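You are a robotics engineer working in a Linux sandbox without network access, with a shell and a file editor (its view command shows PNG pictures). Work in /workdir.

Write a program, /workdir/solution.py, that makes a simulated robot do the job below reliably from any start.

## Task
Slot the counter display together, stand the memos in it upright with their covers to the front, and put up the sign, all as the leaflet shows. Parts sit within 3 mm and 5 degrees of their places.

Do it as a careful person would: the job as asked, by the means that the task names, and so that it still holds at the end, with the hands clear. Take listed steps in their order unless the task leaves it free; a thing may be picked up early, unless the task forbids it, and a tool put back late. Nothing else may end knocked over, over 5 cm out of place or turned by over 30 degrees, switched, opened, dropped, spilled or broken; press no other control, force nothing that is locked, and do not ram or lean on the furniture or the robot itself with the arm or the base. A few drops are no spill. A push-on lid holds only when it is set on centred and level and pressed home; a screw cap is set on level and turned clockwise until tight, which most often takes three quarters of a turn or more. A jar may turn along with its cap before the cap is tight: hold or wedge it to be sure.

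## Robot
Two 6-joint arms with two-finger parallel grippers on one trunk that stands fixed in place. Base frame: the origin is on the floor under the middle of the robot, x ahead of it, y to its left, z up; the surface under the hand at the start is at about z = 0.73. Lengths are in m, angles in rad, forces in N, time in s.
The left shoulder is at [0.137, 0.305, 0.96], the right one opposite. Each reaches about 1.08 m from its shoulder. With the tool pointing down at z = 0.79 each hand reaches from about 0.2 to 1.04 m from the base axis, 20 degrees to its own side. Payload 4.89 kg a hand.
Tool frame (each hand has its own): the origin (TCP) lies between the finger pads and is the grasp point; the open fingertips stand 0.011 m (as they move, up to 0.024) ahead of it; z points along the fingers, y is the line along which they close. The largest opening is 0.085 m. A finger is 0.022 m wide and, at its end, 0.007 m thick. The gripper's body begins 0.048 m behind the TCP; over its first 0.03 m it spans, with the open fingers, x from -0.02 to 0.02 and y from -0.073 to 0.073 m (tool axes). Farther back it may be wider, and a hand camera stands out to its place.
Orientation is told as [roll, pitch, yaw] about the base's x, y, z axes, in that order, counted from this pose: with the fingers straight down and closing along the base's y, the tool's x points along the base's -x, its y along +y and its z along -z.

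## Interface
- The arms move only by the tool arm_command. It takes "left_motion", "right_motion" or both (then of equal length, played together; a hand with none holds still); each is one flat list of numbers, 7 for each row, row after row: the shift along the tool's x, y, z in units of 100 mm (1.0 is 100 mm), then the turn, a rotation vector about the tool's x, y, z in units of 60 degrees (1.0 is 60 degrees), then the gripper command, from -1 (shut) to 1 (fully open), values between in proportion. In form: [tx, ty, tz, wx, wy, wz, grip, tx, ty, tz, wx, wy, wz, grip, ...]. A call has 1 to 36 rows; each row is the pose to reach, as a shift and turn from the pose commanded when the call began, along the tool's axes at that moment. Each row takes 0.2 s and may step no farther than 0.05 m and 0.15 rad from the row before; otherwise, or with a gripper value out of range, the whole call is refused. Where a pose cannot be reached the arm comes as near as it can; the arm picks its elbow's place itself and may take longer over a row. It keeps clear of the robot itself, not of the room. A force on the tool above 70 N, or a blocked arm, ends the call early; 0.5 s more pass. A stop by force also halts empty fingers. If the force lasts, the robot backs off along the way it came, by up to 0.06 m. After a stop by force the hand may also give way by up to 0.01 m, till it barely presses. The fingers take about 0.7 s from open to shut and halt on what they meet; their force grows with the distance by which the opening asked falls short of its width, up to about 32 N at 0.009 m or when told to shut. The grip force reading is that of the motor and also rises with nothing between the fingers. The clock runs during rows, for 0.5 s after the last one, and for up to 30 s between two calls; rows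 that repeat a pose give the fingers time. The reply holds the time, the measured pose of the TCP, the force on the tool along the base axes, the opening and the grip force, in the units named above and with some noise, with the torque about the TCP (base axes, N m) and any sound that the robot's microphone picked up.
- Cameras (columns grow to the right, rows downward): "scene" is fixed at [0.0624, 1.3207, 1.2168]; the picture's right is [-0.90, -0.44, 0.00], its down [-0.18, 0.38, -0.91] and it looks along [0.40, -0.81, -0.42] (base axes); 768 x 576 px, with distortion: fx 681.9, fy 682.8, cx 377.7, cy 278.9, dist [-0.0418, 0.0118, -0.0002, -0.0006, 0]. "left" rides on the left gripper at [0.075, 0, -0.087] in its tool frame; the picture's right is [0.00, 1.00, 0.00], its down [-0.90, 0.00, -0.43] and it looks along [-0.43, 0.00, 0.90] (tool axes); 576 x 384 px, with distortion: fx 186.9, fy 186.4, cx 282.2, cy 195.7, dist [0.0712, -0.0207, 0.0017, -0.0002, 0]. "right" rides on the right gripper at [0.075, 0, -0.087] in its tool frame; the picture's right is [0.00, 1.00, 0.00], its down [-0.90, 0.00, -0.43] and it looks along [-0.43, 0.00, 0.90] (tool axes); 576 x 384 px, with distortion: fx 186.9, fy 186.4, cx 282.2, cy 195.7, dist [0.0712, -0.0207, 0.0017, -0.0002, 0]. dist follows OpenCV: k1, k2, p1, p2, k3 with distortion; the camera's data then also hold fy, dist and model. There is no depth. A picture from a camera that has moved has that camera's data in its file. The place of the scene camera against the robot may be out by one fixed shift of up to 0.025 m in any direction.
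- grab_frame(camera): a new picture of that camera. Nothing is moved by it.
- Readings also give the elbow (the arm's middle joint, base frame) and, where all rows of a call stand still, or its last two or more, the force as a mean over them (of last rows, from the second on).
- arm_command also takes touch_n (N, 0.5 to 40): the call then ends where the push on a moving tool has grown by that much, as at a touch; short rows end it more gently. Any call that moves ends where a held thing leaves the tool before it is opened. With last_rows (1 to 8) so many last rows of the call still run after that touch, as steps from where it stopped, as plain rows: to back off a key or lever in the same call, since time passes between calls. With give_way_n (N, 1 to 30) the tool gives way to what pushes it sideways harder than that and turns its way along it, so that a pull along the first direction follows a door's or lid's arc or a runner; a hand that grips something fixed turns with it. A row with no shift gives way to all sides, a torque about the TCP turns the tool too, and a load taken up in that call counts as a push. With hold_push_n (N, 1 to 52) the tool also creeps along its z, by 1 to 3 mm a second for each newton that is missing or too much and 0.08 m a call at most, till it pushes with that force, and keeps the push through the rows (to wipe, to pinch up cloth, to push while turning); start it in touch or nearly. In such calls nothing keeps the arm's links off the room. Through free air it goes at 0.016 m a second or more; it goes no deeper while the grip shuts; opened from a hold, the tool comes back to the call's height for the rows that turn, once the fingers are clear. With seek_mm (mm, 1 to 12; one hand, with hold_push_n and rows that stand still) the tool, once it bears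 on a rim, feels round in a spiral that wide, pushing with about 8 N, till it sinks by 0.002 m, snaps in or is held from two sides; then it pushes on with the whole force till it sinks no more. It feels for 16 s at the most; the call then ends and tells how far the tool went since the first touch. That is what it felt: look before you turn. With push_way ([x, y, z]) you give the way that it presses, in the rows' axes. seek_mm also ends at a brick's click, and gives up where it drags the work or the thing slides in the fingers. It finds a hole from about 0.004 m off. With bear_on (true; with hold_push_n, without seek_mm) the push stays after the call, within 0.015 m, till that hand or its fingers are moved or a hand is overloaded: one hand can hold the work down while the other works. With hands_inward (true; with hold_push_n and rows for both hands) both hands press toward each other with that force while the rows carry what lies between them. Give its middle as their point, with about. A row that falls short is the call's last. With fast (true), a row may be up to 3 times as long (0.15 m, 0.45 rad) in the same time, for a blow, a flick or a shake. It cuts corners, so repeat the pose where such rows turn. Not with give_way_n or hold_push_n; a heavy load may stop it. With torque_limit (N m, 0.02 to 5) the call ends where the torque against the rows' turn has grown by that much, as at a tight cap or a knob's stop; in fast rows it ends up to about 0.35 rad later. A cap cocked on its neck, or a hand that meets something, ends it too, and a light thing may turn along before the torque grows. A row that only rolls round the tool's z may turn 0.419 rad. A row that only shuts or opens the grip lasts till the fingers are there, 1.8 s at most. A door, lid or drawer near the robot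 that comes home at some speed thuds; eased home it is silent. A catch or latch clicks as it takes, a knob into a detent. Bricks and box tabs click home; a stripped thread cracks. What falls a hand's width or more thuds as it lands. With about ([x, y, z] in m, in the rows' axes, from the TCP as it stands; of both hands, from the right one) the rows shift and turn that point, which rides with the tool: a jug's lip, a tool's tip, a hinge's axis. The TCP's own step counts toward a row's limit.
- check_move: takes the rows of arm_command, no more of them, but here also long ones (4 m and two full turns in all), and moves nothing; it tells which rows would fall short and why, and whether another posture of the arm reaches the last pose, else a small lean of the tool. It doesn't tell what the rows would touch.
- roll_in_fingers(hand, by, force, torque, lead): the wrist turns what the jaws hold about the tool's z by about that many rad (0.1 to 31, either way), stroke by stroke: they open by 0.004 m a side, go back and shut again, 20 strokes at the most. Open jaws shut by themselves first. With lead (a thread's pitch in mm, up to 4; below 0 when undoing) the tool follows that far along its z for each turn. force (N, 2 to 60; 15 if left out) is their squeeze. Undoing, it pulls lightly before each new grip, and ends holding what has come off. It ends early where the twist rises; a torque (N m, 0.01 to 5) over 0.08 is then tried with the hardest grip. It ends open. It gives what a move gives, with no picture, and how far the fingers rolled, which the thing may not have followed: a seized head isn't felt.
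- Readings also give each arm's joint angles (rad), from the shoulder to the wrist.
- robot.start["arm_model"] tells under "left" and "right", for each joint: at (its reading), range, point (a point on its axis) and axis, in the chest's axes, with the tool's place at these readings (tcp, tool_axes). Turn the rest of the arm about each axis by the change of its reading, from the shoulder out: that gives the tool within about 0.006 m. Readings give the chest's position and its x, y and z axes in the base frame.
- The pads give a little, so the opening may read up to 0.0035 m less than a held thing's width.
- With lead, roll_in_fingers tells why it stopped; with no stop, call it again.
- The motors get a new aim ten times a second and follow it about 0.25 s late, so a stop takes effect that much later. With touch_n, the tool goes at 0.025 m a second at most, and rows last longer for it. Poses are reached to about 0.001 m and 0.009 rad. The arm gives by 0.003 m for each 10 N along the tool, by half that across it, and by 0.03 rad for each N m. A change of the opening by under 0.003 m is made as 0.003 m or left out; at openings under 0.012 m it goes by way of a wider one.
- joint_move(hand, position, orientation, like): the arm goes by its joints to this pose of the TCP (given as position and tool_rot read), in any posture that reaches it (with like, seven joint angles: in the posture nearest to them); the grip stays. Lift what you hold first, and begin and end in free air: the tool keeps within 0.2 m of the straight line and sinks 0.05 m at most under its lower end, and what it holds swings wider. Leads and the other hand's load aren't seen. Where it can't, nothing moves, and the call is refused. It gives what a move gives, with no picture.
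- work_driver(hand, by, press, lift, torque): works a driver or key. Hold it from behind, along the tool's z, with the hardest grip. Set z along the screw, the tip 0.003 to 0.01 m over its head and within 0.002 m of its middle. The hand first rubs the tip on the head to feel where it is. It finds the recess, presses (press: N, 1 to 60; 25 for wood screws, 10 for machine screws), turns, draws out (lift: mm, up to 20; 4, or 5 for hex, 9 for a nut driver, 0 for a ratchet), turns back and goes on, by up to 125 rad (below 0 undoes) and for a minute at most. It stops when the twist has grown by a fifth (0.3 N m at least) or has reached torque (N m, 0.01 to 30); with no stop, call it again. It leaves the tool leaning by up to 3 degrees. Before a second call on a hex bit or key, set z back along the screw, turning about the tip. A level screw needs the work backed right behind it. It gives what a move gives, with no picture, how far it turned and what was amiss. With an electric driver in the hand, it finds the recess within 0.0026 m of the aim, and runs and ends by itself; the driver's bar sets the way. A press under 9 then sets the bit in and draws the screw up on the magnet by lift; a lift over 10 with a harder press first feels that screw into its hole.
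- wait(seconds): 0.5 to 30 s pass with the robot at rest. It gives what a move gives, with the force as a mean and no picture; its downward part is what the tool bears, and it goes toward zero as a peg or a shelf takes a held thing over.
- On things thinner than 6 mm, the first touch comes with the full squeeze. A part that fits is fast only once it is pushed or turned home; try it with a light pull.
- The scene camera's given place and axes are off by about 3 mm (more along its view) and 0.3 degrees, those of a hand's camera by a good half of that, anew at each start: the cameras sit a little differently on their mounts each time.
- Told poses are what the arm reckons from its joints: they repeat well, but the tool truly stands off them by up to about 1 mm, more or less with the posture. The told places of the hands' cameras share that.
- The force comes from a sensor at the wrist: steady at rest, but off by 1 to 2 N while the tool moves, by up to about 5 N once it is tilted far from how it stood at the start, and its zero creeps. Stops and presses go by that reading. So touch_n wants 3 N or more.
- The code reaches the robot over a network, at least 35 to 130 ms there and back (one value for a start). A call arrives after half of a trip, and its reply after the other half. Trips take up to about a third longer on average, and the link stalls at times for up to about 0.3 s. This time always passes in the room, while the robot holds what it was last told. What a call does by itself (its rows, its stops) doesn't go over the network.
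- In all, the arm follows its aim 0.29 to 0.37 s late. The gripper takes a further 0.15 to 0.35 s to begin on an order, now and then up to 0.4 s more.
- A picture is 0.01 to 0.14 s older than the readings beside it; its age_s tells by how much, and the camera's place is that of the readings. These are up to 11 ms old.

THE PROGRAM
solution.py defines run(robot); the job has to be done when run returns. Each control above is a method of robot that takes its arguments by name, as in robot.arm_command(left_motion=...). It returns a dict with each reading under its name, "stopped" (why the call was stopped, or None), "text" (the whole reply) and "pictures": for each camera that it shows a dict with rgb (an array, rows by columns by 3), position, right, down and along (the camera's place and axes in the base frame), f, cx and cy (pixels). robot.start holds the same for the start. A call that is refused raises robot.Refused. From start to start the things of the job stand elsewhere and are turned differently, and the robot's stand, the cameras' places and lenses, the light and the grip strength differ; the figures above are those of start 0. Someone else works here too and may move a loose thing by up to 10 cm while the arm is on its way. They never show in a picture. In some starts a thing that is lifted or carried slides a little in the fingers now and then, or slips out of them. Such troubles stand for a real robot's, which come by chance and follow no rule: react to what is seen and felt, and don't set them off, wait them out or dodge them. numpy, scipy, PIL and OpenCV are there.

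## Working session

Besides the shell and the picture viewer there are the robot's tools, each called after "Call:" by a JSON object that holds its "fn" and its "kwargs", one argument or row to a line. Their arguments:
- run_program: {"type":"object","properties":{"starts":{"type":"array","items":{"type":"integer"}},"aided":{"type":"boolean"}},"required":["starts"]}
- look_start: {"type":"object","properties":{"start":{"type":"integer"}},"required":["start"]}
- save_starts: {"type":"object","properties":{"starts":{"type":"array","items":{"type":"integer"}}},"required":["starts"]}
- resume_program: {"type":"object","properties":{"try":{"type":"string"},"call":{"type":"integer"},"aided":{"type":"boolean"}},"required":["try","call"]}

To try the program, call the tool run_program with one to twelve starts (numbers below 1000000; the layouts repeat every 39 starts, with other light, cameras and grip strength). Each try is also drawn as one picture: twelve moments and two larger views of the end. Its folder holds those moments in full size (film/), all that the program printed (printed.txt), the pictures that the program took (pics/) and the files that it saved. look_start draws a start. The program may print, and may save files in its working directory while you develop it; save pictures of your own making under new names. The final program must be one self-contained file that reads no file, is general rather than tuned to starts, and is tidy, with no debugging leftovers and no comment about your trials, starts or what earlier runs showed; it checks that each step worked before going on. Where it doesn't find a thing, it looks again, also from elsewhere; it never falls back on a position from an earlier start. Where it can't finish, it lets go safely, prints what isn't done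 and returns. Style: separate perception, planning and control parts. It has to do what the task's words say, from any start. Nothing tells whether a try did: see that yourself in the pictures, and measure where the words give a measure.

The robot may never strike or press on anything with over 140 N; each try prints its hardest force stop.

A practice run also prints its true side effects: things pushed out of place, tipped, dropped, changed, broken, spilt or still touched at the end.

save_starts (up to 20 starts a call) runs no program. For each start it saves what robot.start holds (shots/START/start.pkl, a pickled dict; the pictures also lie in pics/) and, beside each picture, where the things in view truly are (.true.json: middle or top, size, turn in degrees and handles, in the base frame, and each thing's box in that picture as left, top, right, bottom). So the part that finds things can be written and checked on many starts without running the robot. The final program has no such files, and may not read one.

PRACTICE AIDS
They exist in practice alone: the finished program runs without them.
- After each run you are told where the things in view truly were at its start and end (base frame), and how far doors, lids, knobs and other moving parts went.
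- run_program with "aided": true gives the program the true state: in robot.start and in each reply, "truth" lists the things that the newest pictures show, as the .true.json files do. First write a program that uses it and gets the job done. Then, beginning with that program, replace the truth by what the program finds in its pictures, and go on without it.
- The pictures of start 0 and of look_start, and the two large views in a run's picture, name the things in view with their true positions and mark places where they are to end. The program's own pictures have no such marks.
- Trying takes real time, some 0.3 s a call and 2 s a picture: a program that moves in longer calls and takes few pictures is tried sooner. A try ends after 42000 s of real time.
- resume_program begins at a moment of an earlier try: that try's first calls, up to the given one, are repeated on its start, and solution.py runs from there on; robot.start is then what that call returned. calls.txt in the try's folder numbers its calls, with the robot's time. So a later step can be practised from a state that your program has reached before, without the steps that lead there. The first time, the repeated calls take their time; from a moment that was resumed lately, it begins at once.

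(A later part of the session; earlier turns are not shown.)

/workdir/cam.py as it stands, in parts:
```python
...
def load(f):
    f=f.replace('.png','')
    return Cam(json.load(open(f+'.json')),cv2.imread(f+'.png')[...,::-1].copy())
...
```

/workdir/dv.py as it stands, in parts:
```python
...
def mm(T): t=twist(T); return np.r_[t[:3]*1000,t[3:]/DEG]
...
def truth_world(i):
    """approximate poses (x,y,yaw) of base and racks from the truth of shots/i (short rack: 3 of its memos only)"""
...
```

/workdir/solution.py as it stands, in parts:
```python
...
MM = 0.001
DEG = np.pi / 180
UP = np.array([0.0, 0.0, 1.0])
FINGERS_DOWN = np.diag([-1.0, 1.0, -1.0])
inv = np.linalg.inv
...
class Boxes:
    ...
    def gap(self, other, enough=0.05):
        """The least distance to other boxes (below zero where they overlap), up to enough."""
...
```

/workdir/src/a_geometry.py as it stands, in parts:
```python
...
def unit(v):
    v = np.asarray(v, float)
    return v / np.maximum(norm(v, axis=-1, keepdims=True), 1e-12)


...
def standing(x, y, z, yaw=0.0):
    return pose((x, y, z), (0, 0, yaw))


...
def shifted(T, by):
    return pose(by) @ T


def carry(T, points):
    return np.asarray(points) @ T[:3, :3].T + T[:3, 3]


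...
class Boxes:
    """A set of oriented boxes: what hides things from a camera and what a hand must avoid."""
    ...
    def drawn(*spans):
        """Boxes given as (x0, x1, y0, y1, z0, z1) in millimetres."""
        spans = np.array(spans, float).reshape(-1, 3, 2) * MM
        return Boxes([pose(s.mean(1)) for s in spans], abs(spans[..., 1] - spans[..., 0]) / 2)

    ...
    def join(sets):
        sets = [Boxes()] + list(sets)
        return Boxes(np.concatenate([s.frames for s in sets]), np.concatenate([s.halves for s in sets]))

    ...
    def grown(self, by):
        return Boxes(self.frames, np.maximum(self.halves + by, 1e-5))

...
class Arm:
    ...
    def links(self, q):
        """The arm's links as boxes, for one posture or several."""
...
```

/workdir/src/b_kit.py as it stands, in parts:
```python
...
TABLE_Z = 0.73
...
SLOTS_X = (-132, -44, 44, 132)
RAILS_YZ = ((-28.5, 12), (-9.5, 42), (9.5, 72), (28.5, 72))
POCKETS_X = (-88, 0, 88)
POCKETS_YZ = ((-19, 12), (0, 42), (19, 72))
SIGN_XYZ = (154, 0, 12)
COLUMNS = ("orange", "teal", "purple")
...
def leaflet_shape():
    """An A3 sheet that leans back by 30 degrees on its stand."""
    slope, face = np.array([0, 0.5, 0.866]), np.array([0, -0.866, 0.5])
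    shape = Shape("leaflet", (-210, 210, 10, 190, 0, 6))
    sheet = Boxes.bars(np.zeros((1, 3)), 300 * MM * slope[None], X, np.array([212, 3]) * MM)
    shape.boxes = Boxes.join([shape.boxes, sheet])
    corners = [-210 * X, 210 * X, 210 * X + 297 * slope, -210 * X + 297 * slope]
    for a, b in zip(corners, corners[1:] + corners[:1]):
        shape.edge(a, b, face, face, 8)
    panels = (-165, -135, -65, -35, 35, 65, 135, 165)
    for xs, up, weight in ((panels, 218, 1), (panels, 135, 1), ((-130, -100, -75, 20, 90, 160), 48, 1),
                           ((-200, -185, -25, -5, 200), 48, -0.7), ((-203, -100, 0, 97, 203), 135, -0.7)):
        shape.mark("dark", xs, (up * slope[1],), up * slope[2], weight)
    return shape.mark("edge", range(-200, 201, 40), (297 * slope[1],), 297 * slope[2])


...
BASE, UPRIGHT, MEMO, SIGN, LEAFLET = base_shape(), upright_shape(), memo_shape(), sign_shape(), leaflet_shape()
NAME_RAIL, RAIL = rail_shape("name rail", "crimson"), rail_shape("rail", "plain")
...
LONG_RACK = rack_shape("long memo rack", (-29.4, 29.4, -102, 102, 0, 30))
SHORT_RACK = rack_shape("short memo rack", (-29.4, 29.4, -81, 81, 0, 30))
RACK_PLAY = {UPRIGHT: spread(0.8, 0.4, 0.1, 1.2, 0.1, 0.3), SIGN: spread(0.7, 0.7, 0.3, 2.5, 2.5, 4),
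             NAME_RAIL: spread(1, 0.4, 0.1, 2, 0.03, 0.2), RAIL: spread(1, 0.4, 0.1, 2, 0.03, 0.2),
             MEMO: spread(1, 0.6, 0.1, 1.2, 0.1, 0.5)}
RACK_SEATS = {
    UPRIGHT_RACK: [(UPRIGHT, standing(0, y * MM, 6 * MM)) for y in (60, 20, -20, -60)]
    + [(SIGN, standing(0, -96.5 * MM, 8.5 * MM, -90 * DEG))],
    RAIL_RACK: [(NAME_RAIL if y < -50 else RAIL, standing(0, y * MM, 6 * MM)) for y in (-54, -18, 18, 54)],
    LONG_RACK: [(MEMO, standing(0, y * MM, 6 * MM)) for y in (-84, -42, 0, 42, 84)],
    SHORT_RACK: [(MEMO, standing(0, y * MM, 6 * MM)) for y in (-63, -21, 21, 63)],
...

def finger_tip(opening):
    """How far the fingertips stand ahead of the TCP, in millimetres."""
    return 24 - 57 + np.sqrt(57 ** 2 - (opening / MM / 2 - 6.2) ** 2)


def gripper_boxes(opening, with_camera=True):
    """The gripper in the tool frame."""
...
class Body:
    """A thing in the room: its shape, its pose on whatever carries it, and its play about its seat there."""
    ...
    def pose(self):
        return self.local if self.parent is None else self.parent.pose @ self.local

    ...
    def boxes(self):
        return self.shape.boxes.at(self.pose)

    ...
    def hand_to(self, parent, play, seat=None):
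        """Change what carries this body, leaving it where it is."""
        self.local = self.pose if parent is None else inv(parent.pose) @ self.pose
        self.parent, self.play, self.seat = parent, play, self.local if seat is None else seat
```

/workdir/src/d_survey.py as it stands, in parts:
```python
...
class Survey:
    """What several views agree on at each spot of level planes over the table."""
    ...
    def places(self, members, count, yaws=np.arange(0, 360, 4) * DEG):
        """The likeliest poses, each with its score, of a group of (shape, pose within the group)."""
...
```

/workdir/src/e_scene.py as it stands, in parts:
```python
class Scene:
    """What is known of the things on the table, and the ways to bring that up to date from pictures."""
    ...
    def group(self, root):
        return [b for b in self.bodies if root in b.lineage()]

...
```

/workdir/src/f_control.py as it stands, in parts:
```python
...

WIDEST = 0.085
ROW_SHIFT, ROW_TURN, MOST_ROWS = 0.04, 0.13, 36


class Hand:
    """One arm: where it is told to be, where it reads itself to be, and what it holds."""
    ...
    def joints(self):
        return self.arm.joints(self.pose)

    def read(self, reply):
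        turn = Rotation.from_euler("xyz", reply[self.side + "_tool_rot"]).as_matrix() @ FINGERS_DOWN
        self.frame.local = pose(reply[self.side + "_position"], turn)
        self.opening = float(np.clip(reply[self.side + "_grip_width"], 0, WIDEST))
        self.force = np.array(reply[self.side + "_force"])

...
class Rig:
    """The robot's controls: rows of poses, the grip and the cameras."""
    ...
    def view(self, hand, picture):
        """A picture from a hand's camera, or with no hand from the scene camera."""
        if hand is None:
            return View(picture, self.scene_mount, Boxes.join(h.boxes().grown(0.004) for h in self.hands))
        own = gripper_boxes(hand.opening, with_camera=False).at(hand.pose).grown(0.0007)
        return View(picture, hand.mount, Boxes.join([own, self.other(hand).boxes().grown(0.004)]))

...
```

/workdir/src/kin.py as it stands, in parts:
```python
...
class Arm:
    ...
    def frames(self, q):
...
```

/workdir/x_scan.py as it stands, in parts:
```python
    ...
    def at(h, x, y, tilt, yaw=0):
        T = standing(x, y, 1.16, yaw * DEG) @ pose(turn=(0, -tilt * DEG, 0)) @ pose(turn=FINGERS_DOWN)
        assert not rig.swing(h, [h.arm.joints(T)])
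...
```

```bash
cd /workdir && python3 - <<'E'
s=open('src/b_kit.py').read()
s=s.replace("np.array([212, 3]) * MM)\n","np.array([210, 2]) * MM).at(pose(-3 * MM * face))\n")
open('src/b_kit.py','w').write(s)
E
git mv 2>/dev/null; mv src/f_control.py src/g_control.py
cat > src/f_planning.py <<'E'
# ======================================================================================
# Planning
# ======================================================================================

Step = namedtuple("Step", "name shape colour seat entry")
Handling = namedtuple("Handling", "top spots overlaps thickness approach release turns")
Plan = namedtuple("Plan", "hand part grasp seat early")

RAIL_HANDLING = Handling(40, (0, 12, -12, 22, -22), (16,), 4, 20, 14, (0,))
HANDLING = {
    UPRIGHT: Handling(106, (19, 12), (28, 20), 4, 20, 16, (0,)),
    NAME_RAIL: RAIL_HANDLING,
    RAIL: RAIL_HANDLING._replace(turns=(0, np.pi)),
    MEMO: Handling(127, (0, 15, -15), (22,), 8, 24, 20, (0,)),
    SIGN: Handling(122, (0,), (20,), 8, 24, 20, (0,)),
}


def leaflet_steps():
    """The leaflet's steps in order. Entry is the height over its seat at which a part first meets others."""
    steps = [Step(f"upright {k + 1}", UPRIGHT, None, standing(x * MM, 0, 4 * MM, 90 * DEG), 68 * MM)
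             for k, x in enumerate(SLOTS_X)]
    for k, (y, z) in enumerate(RAILS_YZ):
        steps.append(Step(f"rail {k}" if k else "name rail", RAIL if k else NAME_RAIL, None,
                          standing(0, y * MM, z * MM), 38 * MM))
    for row, (y, z) in enumerate(POCKETS_YZ):
        steps += [Step(f"{colour} memo of row {row + 1}", MEMO, colour, standing(x * MM, y * MM, z * MM),
                       (min(z + 70, 112) - z) * MM) for x, colour in zip(POCKETS_X, COLUMNS)]
    return steps + [Step("sign", SIGN, None, pose(np.array(SIGN_XYZ) * MM), 30 * MM)]


def pointing(place, yaw=0.0, tilt=0.0):
    """A tool pose with the fingers down, then tilted forward, then turned about the vertical."""
    return standing(*place, yaw) @ pose(turn=(0, -tilt, 0)) @ pose(turn=FINGERS_DOWN)


def raised(T, *heights):
    return np.array([shifted(T, height * UP) for height in heights])


def grasps(shape):
    """Ways to hold a part by its faces from above, each with a cost: the tool's pose in the part's frame."""
    how = HANDLING[shape]
    for spot, overlap, tilt, flip in itertools.product(how.spots, how.overlaps, range(-36, 37, 6), (0, np.pi)):
        cost = abs(tilt) / 10 + abs(spot - how.spots[0]) / 25 + (how.overlaps[0] - overlap) / 8
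        top = pointing((spot * MM, 0, how.top * MM), flip, tilt * DEG)
        yield cost, top @ pose((0, 0, (overlap - finger_tip(how.thickness * MM)) * MM))


class Planner:
    """Chooses hands, grasps, viewpoints and ways that are in reach and clear of everything known."""

    RESTS = {"left": (0.34, 0.58, 1.16), "right": (0.36, -0.56, 1.16)}
    ROOM = Boxes.drawn((0, 1600, -1200, 1400, 600, 1000 * TABLE_Z), (-300, 170, -500, 500, 0, 900))
    STRAIGHTEST_ELBOW = 0.3

    def __init__(self, scene, hands):
        self.scene, self.hands = scene, hands

    def rest(self, hand):
        return pointing(self.RESTS[hand.side])

    def obstacles(self, hand, without=()):
        """Everything that a hand must avoid while the other one is at rest."""
        idle = self.hands[hand is self.hands[0]]
        resting = self.rest(idle)
        return Boxes.join([self.ROOM, self.scene.obstacles(without), gripper_boxes(WIDEST).at(resting).grown(0.01),
                           idle.arm.links(idle.arm.joints(resting)).grown(0.01)])

    def strain(self, hand, poses):
        """How awkward these poses are for an arm; infinite if one of them is out of its reach."""
        q, limits = hand.arm.joints(poses), hand.arm.limits
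        spare = np.minimum(q - limits[:, 0], limits[:, 1] - q)
        if not spare.min() > 0.08 or q[..., 2].min() < self.STRAIGHTEST_ELBOW or np.ptp(q[..., 5]) > 1:
            return np.inf
        return 6 * max(0, 0.8 - q[..., 2].min()) + 4 * max(0, 0.35 - spare.min())

    def is_clear(self, hand, poses, tool, obstacles, margin):
        return (tool.at(poses).gap(obstacles, 2 * margin) > margin
                and hand.arm.links(hand.arm.joints(poses)).gap(self.above_room(obstacles), 0.02) > 0.008)

    def above_room(self, obstacles):
        count = len(self.ROOM.frames)
        return Boxes(obstacles.frames[count:], obstacles.halves[count:])

    def fetch(self, step, parts, busy=None):
        """The best way to bring one of these parts to the step's seat, or None."""
        how, base = HANDLING[step.shape], self.scene.stands[BASE]
        options = []
        for part, hand, turn, (cost, grasp) in itertools.product(parts, self.hands, how.turns, grasps(step.shape)):
            seat = step.seat @ standing(0, 0, 0, turn)
            cost += self.strain(hand, raised(part.pose @ grasp, 0, 0.06)) + 1.5 * (hand is not busy)
            if cost < np.inf:
                cost += self.strain(hand, raised(base.pose @ seat @ grasp, 0, step.entry + 0.03))
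                rolls = hand.arm.joints(np.array([part.pose @ grasp, base.pose @ seat @ grasp]))[:, 5]
                options.append((cost + 0.2 * np.ptp(rolls), Plan(hand, part, grasp, seat, 0)))
        for cost, plan in sorted((o for o in options if o[0] < np.inf), key=lambda o: o[0]):
            obstacles = self.obstacles(plan.hand, [plan.part])
            way_in = raised(plan.part.pose @ plan.grasp, 0, 0.02, 0.04, 0.06)
            if self.is_clear(plan.hand, way_in, gripper_boxes(how.approach * MM), obstacles, 0.002):
                early = self.release_height(plan, step, obstacles)
                if early is not None:
                    return plan._replace(early=early)
        return None

    def release_height(self, plan, step, obstacles):
        """How far over its seat a part has to be let go so that the fingers have room to open, or None."""
        home = self.scene.stands[BASE].pose @ plan.seat @ plan.grasp
        fingers = gripper_boxes(HANDLING[step.shape].release * MM)
        for height in np.arange(0, 13 if step.shape in (RAIL, NAME_RAIL) else 1) * MM:
            if self.is_clear(plan.hand, raised(home, *height + np.arange(0, step.entry + 0.03, 0.015)),
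                             fingers, obstacles, 0.0012):
                return height
        return None

    def highest(self, hand, T, height):
        """The pose raised by as much of the height as the arm can reach."""
        while height > 0 and self.strain(hand, raised(T, height)) == np.inf:
            height -= 0.005
        return shifted(T, max(height, 0) * UP)

    def ladder(self, hand, T, tool, obstacles):
        """Poses that rise from this one through free room, drawing in where the arm is too short."""
        rungs = [T]
        while rungs[-1][2, 3] < 1.25:
            inward = unit((hand.arm.foot - rungs[-1][:3, 3]) * (1, 1, 0))
            steps = (shifted(rungs[-1], 0.015 * UP + pull * inward) for pull in np.arange(0, 0.04, 0.004))
            rung = next((T for T in steps if self.strain(hand, T) < np.inf), None)
            if rung is None or not self.is_clear(hand, rung, tool, obstacles, 0.0005):
                break
            rungs.append(rung)
        return list(hand.arm.joints(np.array(rungs)))

    def route(self, hand, goal):
        """Joint postures that lead a hand, with its load, to a pose through free room; or None."""
        tool = gripper_boxes(hand.asked if hand.load is None else hand.opening)
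        if hand.load:
            tool = Boxes.join([tool, hand.load.shape.boxes.at(hand.load.local)])
        obstacles = self.obstacles(hand, [hand.load])
        up, down = self.ladder(hand, hand.aim, tool, obstacles), self.ladder(hand, goal, tool, obstacles)

        def is_free(postures, margin):
            for a, b in zip(postures, postures[1:]):
                count = int(abs(b - a) @ (1.0, 0.9, 0.5, 0.3, 0.3, 0.15) / 0.015) + 2
                if not self.is_clear(hand, hand.arm.tool(np.linspace(a, b, count)), tool, obstacles, margin):
                    return False
            return True

        def free_rungs(rungs, margin):
            free = [k for k, q in enumerate(rungs) if self.is_clear(hand, hand.arm.tool(q), tool, obstacles, margin)]
            return sorted(set(free[::3] + free[-1:]))

        near = hand.arm.tool((up[0] + down[0]) / 2)[:3, 3] - hand.arm.foot
        inside = hand.arm.foot + 0.5 * unit(near * (1, 1, 0)) + (1.2 - hand.arm.foot[2]) * UP
        detour = hand.arm.joints(pointing(inside))
        for margin in (0.03, 0.012):
            pairs = sorted(itertools.product(free_rungs(up, margin), free_rungs(down, margin)), key=sum)
            for by_detour, (i, j) in itertools.product((False, True), pairs):
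                between = [np.r_[detour[:5], q[5]] for q in (up[i], down[j])] if by_detour else []
                if is_free([up[i], *between, down[j]], margin):
                    return up[1:i + 1] + between + down[j::-1]
        return None

    def viewpoint(self, target, toward, distance, busy=None):
        """A hand and a tool pose whose camera sees a point from about the given direction; or None."""
        options = []
        for hand, blend, roll in itertools.product(self.hands, np.arange(0, 1.01, 0.125), np.arange(0, 360, 30) * DEG):
            easy = unit(UP + unit((hand.arm.foot - target) * (1, 1, 0)))
            back = unit((1 - blend) * unit(toward) + blend * easy)
            turn = Rotation.align_vectors([back], [UP])[0].as_matrix()
            T = pose(target + distance * back, turn) @ pointing((0, 0, 0), roll) @ pose(-CAMERA_PLACE)
            cost = 4 * blend + self.strain(hand, T) + 1.5 * (hand is not busy)
            if cost < np.inf:
                options.append((cost + 0.3 * abs(hand.arm.joints(T) - hand.joints)[5], hand, T))
        for _, hand, T in sorted(options, key=lambda o: o[0]):
            if self.is_clear(hand, T, gripper_boxes(WIDEST), self.obstacles(hand), 0.035):
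                return hand, T
        return None


E
python3 - <<'E'
s=open('/workdir/src/b_kit.py').read()
s=s.replace('def finger_tip(','WIDEST = 0.085\nCAMERA_PLACE = np.array([0.075, 0, -0.087])\n\n\ndef finger_tip(')
open('/workdir/src/b_kit.py','w').write(s)
s=open('/workdir/src/g_control.py').read()
s=s.replace('WIDEST = 0.085\n','')
open('/workdir/src/g_control.py','w').write(s)
E
cat > t3.py <<'E'
"""leaflet poses of all layouts from the start pictures"""
from dv import *
import dv; dv.note=lambda *a:0
out={}
for i in range(int(sys.argv[1]),39,2):
    s=pickle.load(open(f'shots/{i}/start.pkl','rb')); rig=Rig(type('R',(),{'start':s})); H={h.side:h for h in rig.hands}
    V=[rig.view(H.get(c),p) for c,p in s['pictures'].items()]; b=truth_world(i)[BASE][:2,3]
    P=Survey(V,b-(.25,.55),b+(.5,.25)).places([(LEAFLET,np.eye(4))],1,np.arange(-170,-60,4)*DEG); out[i]=P[0][1]; print(i,round(P[0][0],2),mm(P[0][1])[[0,1,5]].round(),end='; ')
pickle.dump(out,open(f'leaf{sys.argv[1]}.pkl','wb'))
E
python3 t3.py 0 & python3 t3.py 1; wait
```

```text
1 0.6 [ 862. -167. -138.]; 3 0.53 [ 796. -110. -126.]; 5 0.51 [ 886.  -38. -150.]; 7 0.52 [ 873.   28. -106.]; 9 0.61 [ 808. -264. -134.]; 11 0.58 [631. 420. -86.]; 13 0.43 [856. 105. -94.]; 15 0.46 [ 936. -164. -134.]; 17 0.44 [ 953. -192. -130.]; 19 0.49 [ 779. -280. -130.]; 21 0.57 [ 518.  189. -122.]; 23 0.44 [ 760.  369. -106.]; 25 0.43 [ 907. -199. -134.]; 27 0.53 [722. 494. -86.]; 29 0.77 [ 875. -198. -134.]; 31 0.51 [ 298.  343. -146.]; 33 0.48 [ 682.  -39. -162.]; 35 0.51 [ 645.  219. -106.]; 37 0.52 [ 929.  204. -102.]; 0 0.57 [680. 449. -98.]; 2 0.46 [ 342.  667. -110.]; 4 0.58 [697. 607. -94.]; 6 0.48 [874. 233. -90.]; 8 0.41 [395. 412. -86.]; 10 0.55 [718. 410. -90.]; 12 0.49 [ 959. -241. -142.]; 14 0.52 [ 815. -272.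 -134.]; 16 0.52 [ 808. -219. -130.]; 18 0.65 [ 871. -199. -150.]; 20 0.54 [246. 473. -78.]; 22 0.59 [ 257.  160. -110.]; 24 0.74 [ 890. -238. -138.]; 26 0.53 [ 346.  281. -114.]; 28 0.55 [ 390.  177. -118.]; 30 0.54 [ 721.  540. -102.]; 32 0.55 [ 916. -282. -138.]; 34 0.48 [ 832. -315. -138.]; 36 0.51 [ 824. -221. -134.]; 38 0.5 [ 406.  190. -134.]; 
```

```bash
cd /workdir && ls src
cat > t4.py <<'E'
"""offline planner test on all layouts"""
from dv import *
import time
LEAF={**pickle.load(open('leaf0.pkl','rb')),**pickle.load(open('leaf1.pkl','rb'))}
def world(i):
    s=pickle.load(open(f'shots/{i}/start.pkl','rb')); rig=Rig(type('R',(),{'start':s})); S=Scene()
    for sh,T in truth_world(i).items():
        r=Body(sh,T); S.stands[sh]=r; S.bodies+=[r]+[Body(p,seat,r,RACK_PLAY[p]) for p,seat in RACK_SEATS.get(sh,[])]
    for b,c in zip([b for b in S.group(S.stands[LONG_RACK])+S.group(S.stands[SHORT_RACK]) if b.shape is MEMO],'teal purple purple orange purple teal orange orange teal'.split()): b.colour=c
    L=Body(LEAFLET,LEAF[i]); B=S.stands[BASE].pose[:3,3]; d=carry(inv(L.pose),B)
    if L.boxes.gap(S.obstacles())<0 or d[1]>-.03 or abs(d[0])>.25:
        yaw=(-90 if B[1]>.3 else -135)*DEG; L.local=standing(*B,yaw)@pose((.08,0,0))
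        while L.boxes.gap(S.obstacles())<0.012: L.local=L.local@pose((0,.005,0))
    S.stands[LEAFLET]=L; S.bodies.append(L); return S,rig
if __name__=='__main__':
  for i in map(int,sys.argv[1:]):
    S,rig=world(i); P=Planner(S,rig.hands); busy=None; out=[]; t=time.time(); base=S.stands[BASE]
    def move(h,T):
        r=P.route(h,T); h.aim=h.frame.local=T
        if r is None: out.append('NOROUTE')
    for h in rig.hands: h.aim=h.frame.local=P.rest(h)
    for st in leaflet_steps():
        parts=[b for b in S.bodies if b.shape is st.shape and b.colour==st.colour and b.parent is not base]
        p=P.fetch(st,parts,busy)
        if not p: out.append('NOPLAN:'+st.name); parts[0].local=st.seat; parts[0].parent=base; continue
        h=p.hand
        if busy and busy is not h: move(busy,P.rest(busy))
        busy=h; how=HANDLING[st.shape]; h.asked=how.approach*MM
        G=p.part.pose@p.grasp; move(h,P.highest(h,G,.9-G[2,3]+.024)); h.frame.local=G; p.part.hand_to(h.frame,None); h.load=p.part; h.opening=how.thickness*MM
        h.aim=h.frame.local=shifted(G,.035*UP); H=base.pose@p.seat@p.grasp
        move(h,P.highest(h,H,max(st.entry+.03,(.15 if st.shape is MEMO else 0)))); h.frame.local=H; p.part.hand_to(base,None); h.load=None; h.aim=h.frame.local=shifted(H,.05*UP); h.asked=how.release*MM
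        tilt=np.arccos(-p.grasp[2,2])/DEG; out.append(h.side[0].upper()+('%.0f'%tilt if tilt>1 else '')+('+%d'%round(p.early*1000) if p.early else ''))
    print(i,'%.0fs'%(time.time()-t),*out)
E
python3 t4.py $(seq 0 2 38) > v/o0.txt 2>&1 & python3 t4.py $(seq 1 2 38) > v/o1.txt 2>&1; wait; cat v/o0.txt v/o1.txt | sort -n | cut -c1-220
```

```text
a_geometry.py
b_kit.py
c_vision.py
d_survey.py
e_scene.py
f_planning.py
g_control.py
kin.py
0 8s L L L L6 L+2 L+2 L L+12 L L L L L L L L L L
1 8s R R L12 L12 NOPLAN:name rail L24+4 L24 NOPLAN:rail 3 R R12 R30 R R12 R30 R R12 R30 NOPLAN:sign
2 7s L L L L6 L+2 L+2 L L+12 L L L L L L L L L L
3 7s L12 L L L6 L30+6 L30+4 L36 NOPLAN:rail 3 L L L L6 L L L12 L L L
4 8s L L L L6 L+2 L+2 L L+12 L L L L L L L L L L
5 8s L L L L6 L12+3 L18+4 L24 NOPLAN:rail 3 L L L L L L L L L L
6 6s L L L12 NOPLAN:upright 4 L24+4 L30+4 L36 NOPLAN:rail 3 L L L18 L L6 L24 L L6 L30 NOPLAN:sign
7 7s L30 L24 L18 R6 L18+4 L36+6 NOPLAN:rail 2 NOPLAN:rail 3 R24 R6 R R24 R6 R R24 R12 R R
8 6s L L L L6 L+2 L+2 L L+12 L L L L L L L L L L
9 7s L36 R R R6 NOPLAN:name rail L30+4 L36 NOPLAN:rail 3 R6 R R R12 R R R12 R R R
10 6s L L L L6 L+2 L+2 L L+12 L L L L L L L L L L
11 7s L L L L6 L+2 L+2 L L+12 L L L L L L L L L L
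12 6s L30 R6 R R6 NOPLAN:name rail NOPLAN:rail 1 NOPLAN:rail 2 NOPLAN:rail 3 R12 R R R18 R R R18 R R R
13 7s L24 L18 L18 R6 L12+3 L30+4 L36 NOPLAN:rail 3 L18 L L L36 R30 R12 R36 R30 R12 R
14 7s L36 R R R6 L12+3 L30+4 L36 NOPLAN:rail 3 R12 R R R18 R R R18 R R R
15 7s L L6 L18 L30 L36+10 L30+4 L36 NOPLAN:rail 3 R6 R24 R36 R6 R24 R36 R6 R24 R36 NOPLAN:sign
16 8s L L6 L12 L18 L18+4 L18+4 L24 NOPLAN:rail 3 R R6 R24 R R6 R24 R R6 R24 NOPLAN:sign
17 6s R R12 NOPLAN:upright 3 NOPLAN:upright 4 NOPLAN:name rail NOPLAN:rail 1 NOPLAN:rail 2 NOPLAN:rail 3 R R6 R30 R R6 R30 R R6 R24 NOPLAN:sign
18 8s L6 L6 L6 R6 L12+3 L18+4 L24 NOPLAN:rail 3 L L L R12 R R R18 R R R
19 8s L18 L12 L6 L L36+10 L30+4 L36 NOPLAN:rail 3 L L L R12 R R R12 R R R
20 8s L L L L6 L+2 L+2 L L+12 L L L L L L L L L L
21 8s L L L L6 L24+4 L30+4 L36 NOPLAN:rail 3 L L L L L L L L L L
22 9s L L L L6 L+2 L+2 L L+12 L L L L L L L L L L
23 8s L L L L6 L+2 L+2 L L+12 L L L L L L L L L L
24 8s NOPLAN:upright 1 R R R6 NOPLAN:name rail L24+4 L30 NOPLAN:rail 3 R18 R R R18 R R R18 R R R
25 8s L24 L24 L30 R6 L36+10 NOPLAN:rail 1 NOPLAN:rail 2 NOPLAN:rail 3 R24 R6 R R36 R18 R R30 R18 R R
26 8s L L L L6 L+2 L+2 L L+12 L L L L L L L L L L
27 8s L L L L6 L+2 L+2 L L+12 L L L L L L L L L L
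28 8s L L L L6 L+2 L+2 L L+12 L L L L L L L L L L
29 8s L24 L18 R R6 L36+10 L36+6 NOPLAN:rail 2 NOPLAN:rail 3 R18 R R R18 R R R24 R6 R R
30 8s L L L L6 L+2 L+2 L L+12 L L L L L L L L L L
31 7s L L L L6 L+2 L+2 L L+12 L L L L L L L L L L
32 6s R R R6 R6 NOPLAN:name rail NOPLAN:rail 1 NOPLAN:rail 2 NOPLAN:rail 3 R R R12 R R R12 R R R6 NOPLAN:sign
33 9s L L L L6 L6+3 L12+3 L18 NOPLAN:rail 3 R R6 R24 R R6 R24 R R R18 L
34 7s NOPLAN:upright 1 R R R6 NOPLAN:name rail L36+6 L36 NOPLAN:rail 3 R18 R R R18 R R R18 R R R
35 9s L L L L6 L+2 L+2 L6 L+12 L L L L L L L L L L
36 7s L36 R R R6 NOPLAN:name rail L30+4 L36 NOPLAN:rail 3 L30 L12 L R18 R R R18 R R R
37 8s L L L L6 L12+3 L18+4 L30 NOPLAN:rail 3 L L L L L L L L L L
38 7s L L L L6 L+2 L+2 L L+12 L L L L L L L L L L
```

```bash
cd /workdir && python3 - <<'E'
s=open('src/f_planning.py').read()
a=s.index('Handling = '); b=s.index('def leaflet_steps')
s=s[:a]+'''Handling = namedtuple("Handling", "spots overlaps thickness approach release turns")
Plan = namedtuple("Plan", "hand part grasp seat early")

RAIL_SPOTS = [(x, 40, 4) for x in (0, 11, -11, 22, -22, 66, -66, 77, -77, 88, -88, 99, -99, 110, -110)]
HANDLING = {
    UPRIGHT: Handling([(19, 106, 4), (10, 106, 4), (27, 106, 4), (-4, 84, 4), (-14, 72, 4)], (28, 20), 4, 20, 16, (0,)),
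    NAME_RAIL: Handling(RAIL_SPOTS, (16, 12), 4, 20, 14, (0,)),
    RAIL: Handling(RAIL_SPOTS, (16, 12), 4, 20, 14, (0, np.pi)),
    MEMO: Handling([(x, 127, 8) for x in (0, 14, -12, 28, -22)], (22,), 8, 24, 20, (0,)),
    SIGN: Handling([(0, 122, 8), (25, 120, 2), (42, 120, 2)], (20,), 8, 24, 20, (0,)),
}


'''+s[b:]
a=s.index('def raised'); b=s.index('class Planner')
s=s[:a]+'''def raised(T, *heights):
    """A pose, or each of several, at these heights over where it is."""
    return np.array([shifted(T, height * UP) for height in heights])


@lru_cache(maxsize=None)
def grasps(shape):
    """Ways to hold a part by its faces from above: their costs, and the tool's poses in the part's frame."""
    how, costs, poses = HANDLING[shape], [], []
    for (x, z, thickness), overlap, tilt, flip in itertools.product(how.spots, how.overlaps, range(-48, 49, 4), (0, np.pi)):
        costs.append(abs(tilt) / 10 + abs(x - how.spots[0][0]) / 30 + (how.overlaps[0] - overlap) / 4)
        top = pointing((x * MM, 0, z * MM), flip, tilt * DEG)
        poses.append(top @ pose((0, 0, (overlap - finger_tip(thickness * MM)) * MM)))
    return np.array(costs), np.array(poses)


'''+s[b:]
a=s.index('    def strain'); b=s.index('    def is_clear')
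s=s[:a]+'''    def strain(self, hand, poses):
        """How awkward a way through poses (the first axis) is for an arm; infinite if it is out of reach."""
        q, limits = hand.arm.joints(poses), hand.arm.limits
        spare, elbow = np.minimum(q - limits[:, 0], limits[:, 1] - q).min((0, -1)), q[..., 2].min(0)
        possible = (spare > 0.08) & (elbow > self.STRAIGHTEST_ELBOW) & (np.ptp(q[..., 5], axis=0) < 1)
        return np.where(possible, 6 * np.maximum(0, 0.7 - elbow) + 4 * np.maximum(0, 0.3 - spare), np.inf)

'''+s[b:]
a=s.index('        options = []\n        for part, hand, turn'); b=s.index('            obstacles = self.obstacles(plan.hand')
s=s[:a]+'''        costs, holds = grasps(step.shape)
        options = []
        for part, hand, turn in itertools.product(parts, self.hands, how.turns):
            seat = step.seat @ standing(0, 0, 0, turn)
            taking, setting = part.pose @ holds, base.pose @ seat @ holds
            rolls = abs(hand.arm.joints(taking) - hand.arm.joints(setting))[:, 5]
            total = (costs + self.strain(hand, raised(taking, 0, 0.04)) + 0.2 * rolls + 1.5 * (hand is not busy)
                     + self.strain(hand, raised(setting, 0, step.entry + 0.012)))
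            options += [(total[k], Plan(hand, part, holds[k], seat, 0)) for k in np.nonzero(total < np.inf)[0]]
        for cost, plan in sorted(options, key=lambda o: o[0]):
'''+s[b:]
s=s.replace('0, 0.02, 0.04, 0.06)','0, 0.02, 0.04)').replace('np.arange(0, step.entry + 0.03, 0.015)','np.linspace(0, step.entry + 0.012 - height, 5)')
s=s.replace('self.strain(hand, T) < np.inf), None)','self.strain(hand, T[None]) < np.inf), None)').replace('cost = 4 * blend + self.strain(hand, T)','cost = 4 * blend + self.strain(hand, T[None])')
s=s.replace('STRAIGHTEST_ELBOW = 0.3','STRAIGHTEST_ELBOW = 0.22')
open('src/f_planning.py','w').write(s)
s=open('t4.py').read()
s=s.replace("+('+%d'%round(p.early*1000) if p.early else ''))","+('@%d'%x if abs(x)>30 else '')+('+%d'%round(p.early*1000) if p.early else ''))").replace("tilt=np.arccos","x=carry(p.grasp,(0,0,.008))[0]*1000; tilt=np.arccos")
open('t4.py','w').write(s)
E
python3 t4.py 1 3 5 6 7 9 12 13 14 15 16 17 > v/o0.txt 2>&1 & python3 t4.py 18 19 21 24 25 29 32 33 34 35 36 37 > v/o1.txt 2>&1; wait; cat v/o0.txt v/o1.txt | sort -n | cut -c1-220
```

```text
1 5s R R R8 L12 NOPLAN:name rail L12+3 L20 L28+11 R R8 R24 R R8 R24 R R4 R24 NOPLAN:sign
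3 4s L8 L L L L16@-65+4 L20@-65+4 L36 L24@-78+10 L L L L4 L L L8 L L L
5 5s L L L L L4+2 L16+4 L24 L36+11 L L L L L L L L L L
6 4s L L L8 L28 L24+4 L28+4 L32 L36+11 L L L12 L L L16 L L L20 NOPLAN:sign
7 5s L28 L20 L16 R L20+4 L40+11 L48 NOPLAN:rail 3 R20 R R R20 R4 R R24 R4 R R
9 5s L36 R R R L16+4 L28+4 L36 L44+11 R4 R R R8 R R R8 R R R
12 3s L24 R R R L20+4 NOPLAN:rail 1 NOPLAN:rail 2 NOPLAN:rail 3 R8 R R R12 R R R16 R R R
13 5s L20 L16 L12 L12 L12+3 L28+4 L40 L44+11 L12 L L L32 R24 R4 R40 R28 R8 R
14 4s L32 R R R L12+3 L28+4 L36 L40+11 R12 R R R12 R R R16 R R R
15 4s L L4 L12 L28 L16@-65+4 L32+4 L36 L28@-67+11 R R20 R32 R4 R20 R36 R4 R20 NOROUTE R28 NOPLAN:sign
16 4s L L L12 L20 L12+3 L16+4 L16 L4@-65+12 R R R20 R R4 R20 R R4 R20 NOPLAN:sign
17 3s R R8 R8 NOPLAN:upright 4 NOPLAN:name rail NOPLAN:rail 1 NOPLAN:rail 2 NOPLAN:rail 3 R R4 R24 R R4 R24 R R R20 NOPLAN:sign
18 5s L4 L4 L4 L8 L8+3 L16+4 L24 L32+11 L L L L12 L L R12 R R R
19 5s L12 L8 L L4 L20@-65+4 L20@-65+4 L32 L32+11 L L L R8 R R R8 R R R
21 6s L L L L L20+4 L28+4 L36 L36+11 L L L L L L L L L L
24 4s L44 R R R NOPLAN:name rail L20+4 L24 L28+11 R12 R R R16 R R R16 R R R
25 4s L20 L20 R L32 L28+12 L40+11 NOPLAN:rail 2 NOPLAN:rail 3 R24 R4 R R28 R12 R R32 R16 R R
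29 5s L20 L16 L12 R L20@-65+4 L24@-65+4 L44 NOPLAN:rail 3 R12 R R R16 R R R16 R R R
32 5s R R R R4 R36@-76+11 NOPLAN:rail 1 NOPLAN:rail 2 L40+11 R R R8 R R R8 R R R4 NOROUTE R8
33 5s L L L L L+2 L8+3 L20 L28+11 L L L L L L L L L L
34 4s L48 R R R NOPLAN:name rail L24@-65+4 L40 L44+11 R12 R R R16 R R R16 R R R
35 4s L L L L L+2 L+2 L L4+12 L L L L L L L L L L
36 4s L36 R R R L4@-76+2 L32+4 L32 L4@-109+12 L20 L4 L R12 R R R12 R R R
37 5s L L L L L4+2 L16+4 L28 L36+11 L L L L L L L L L L
```

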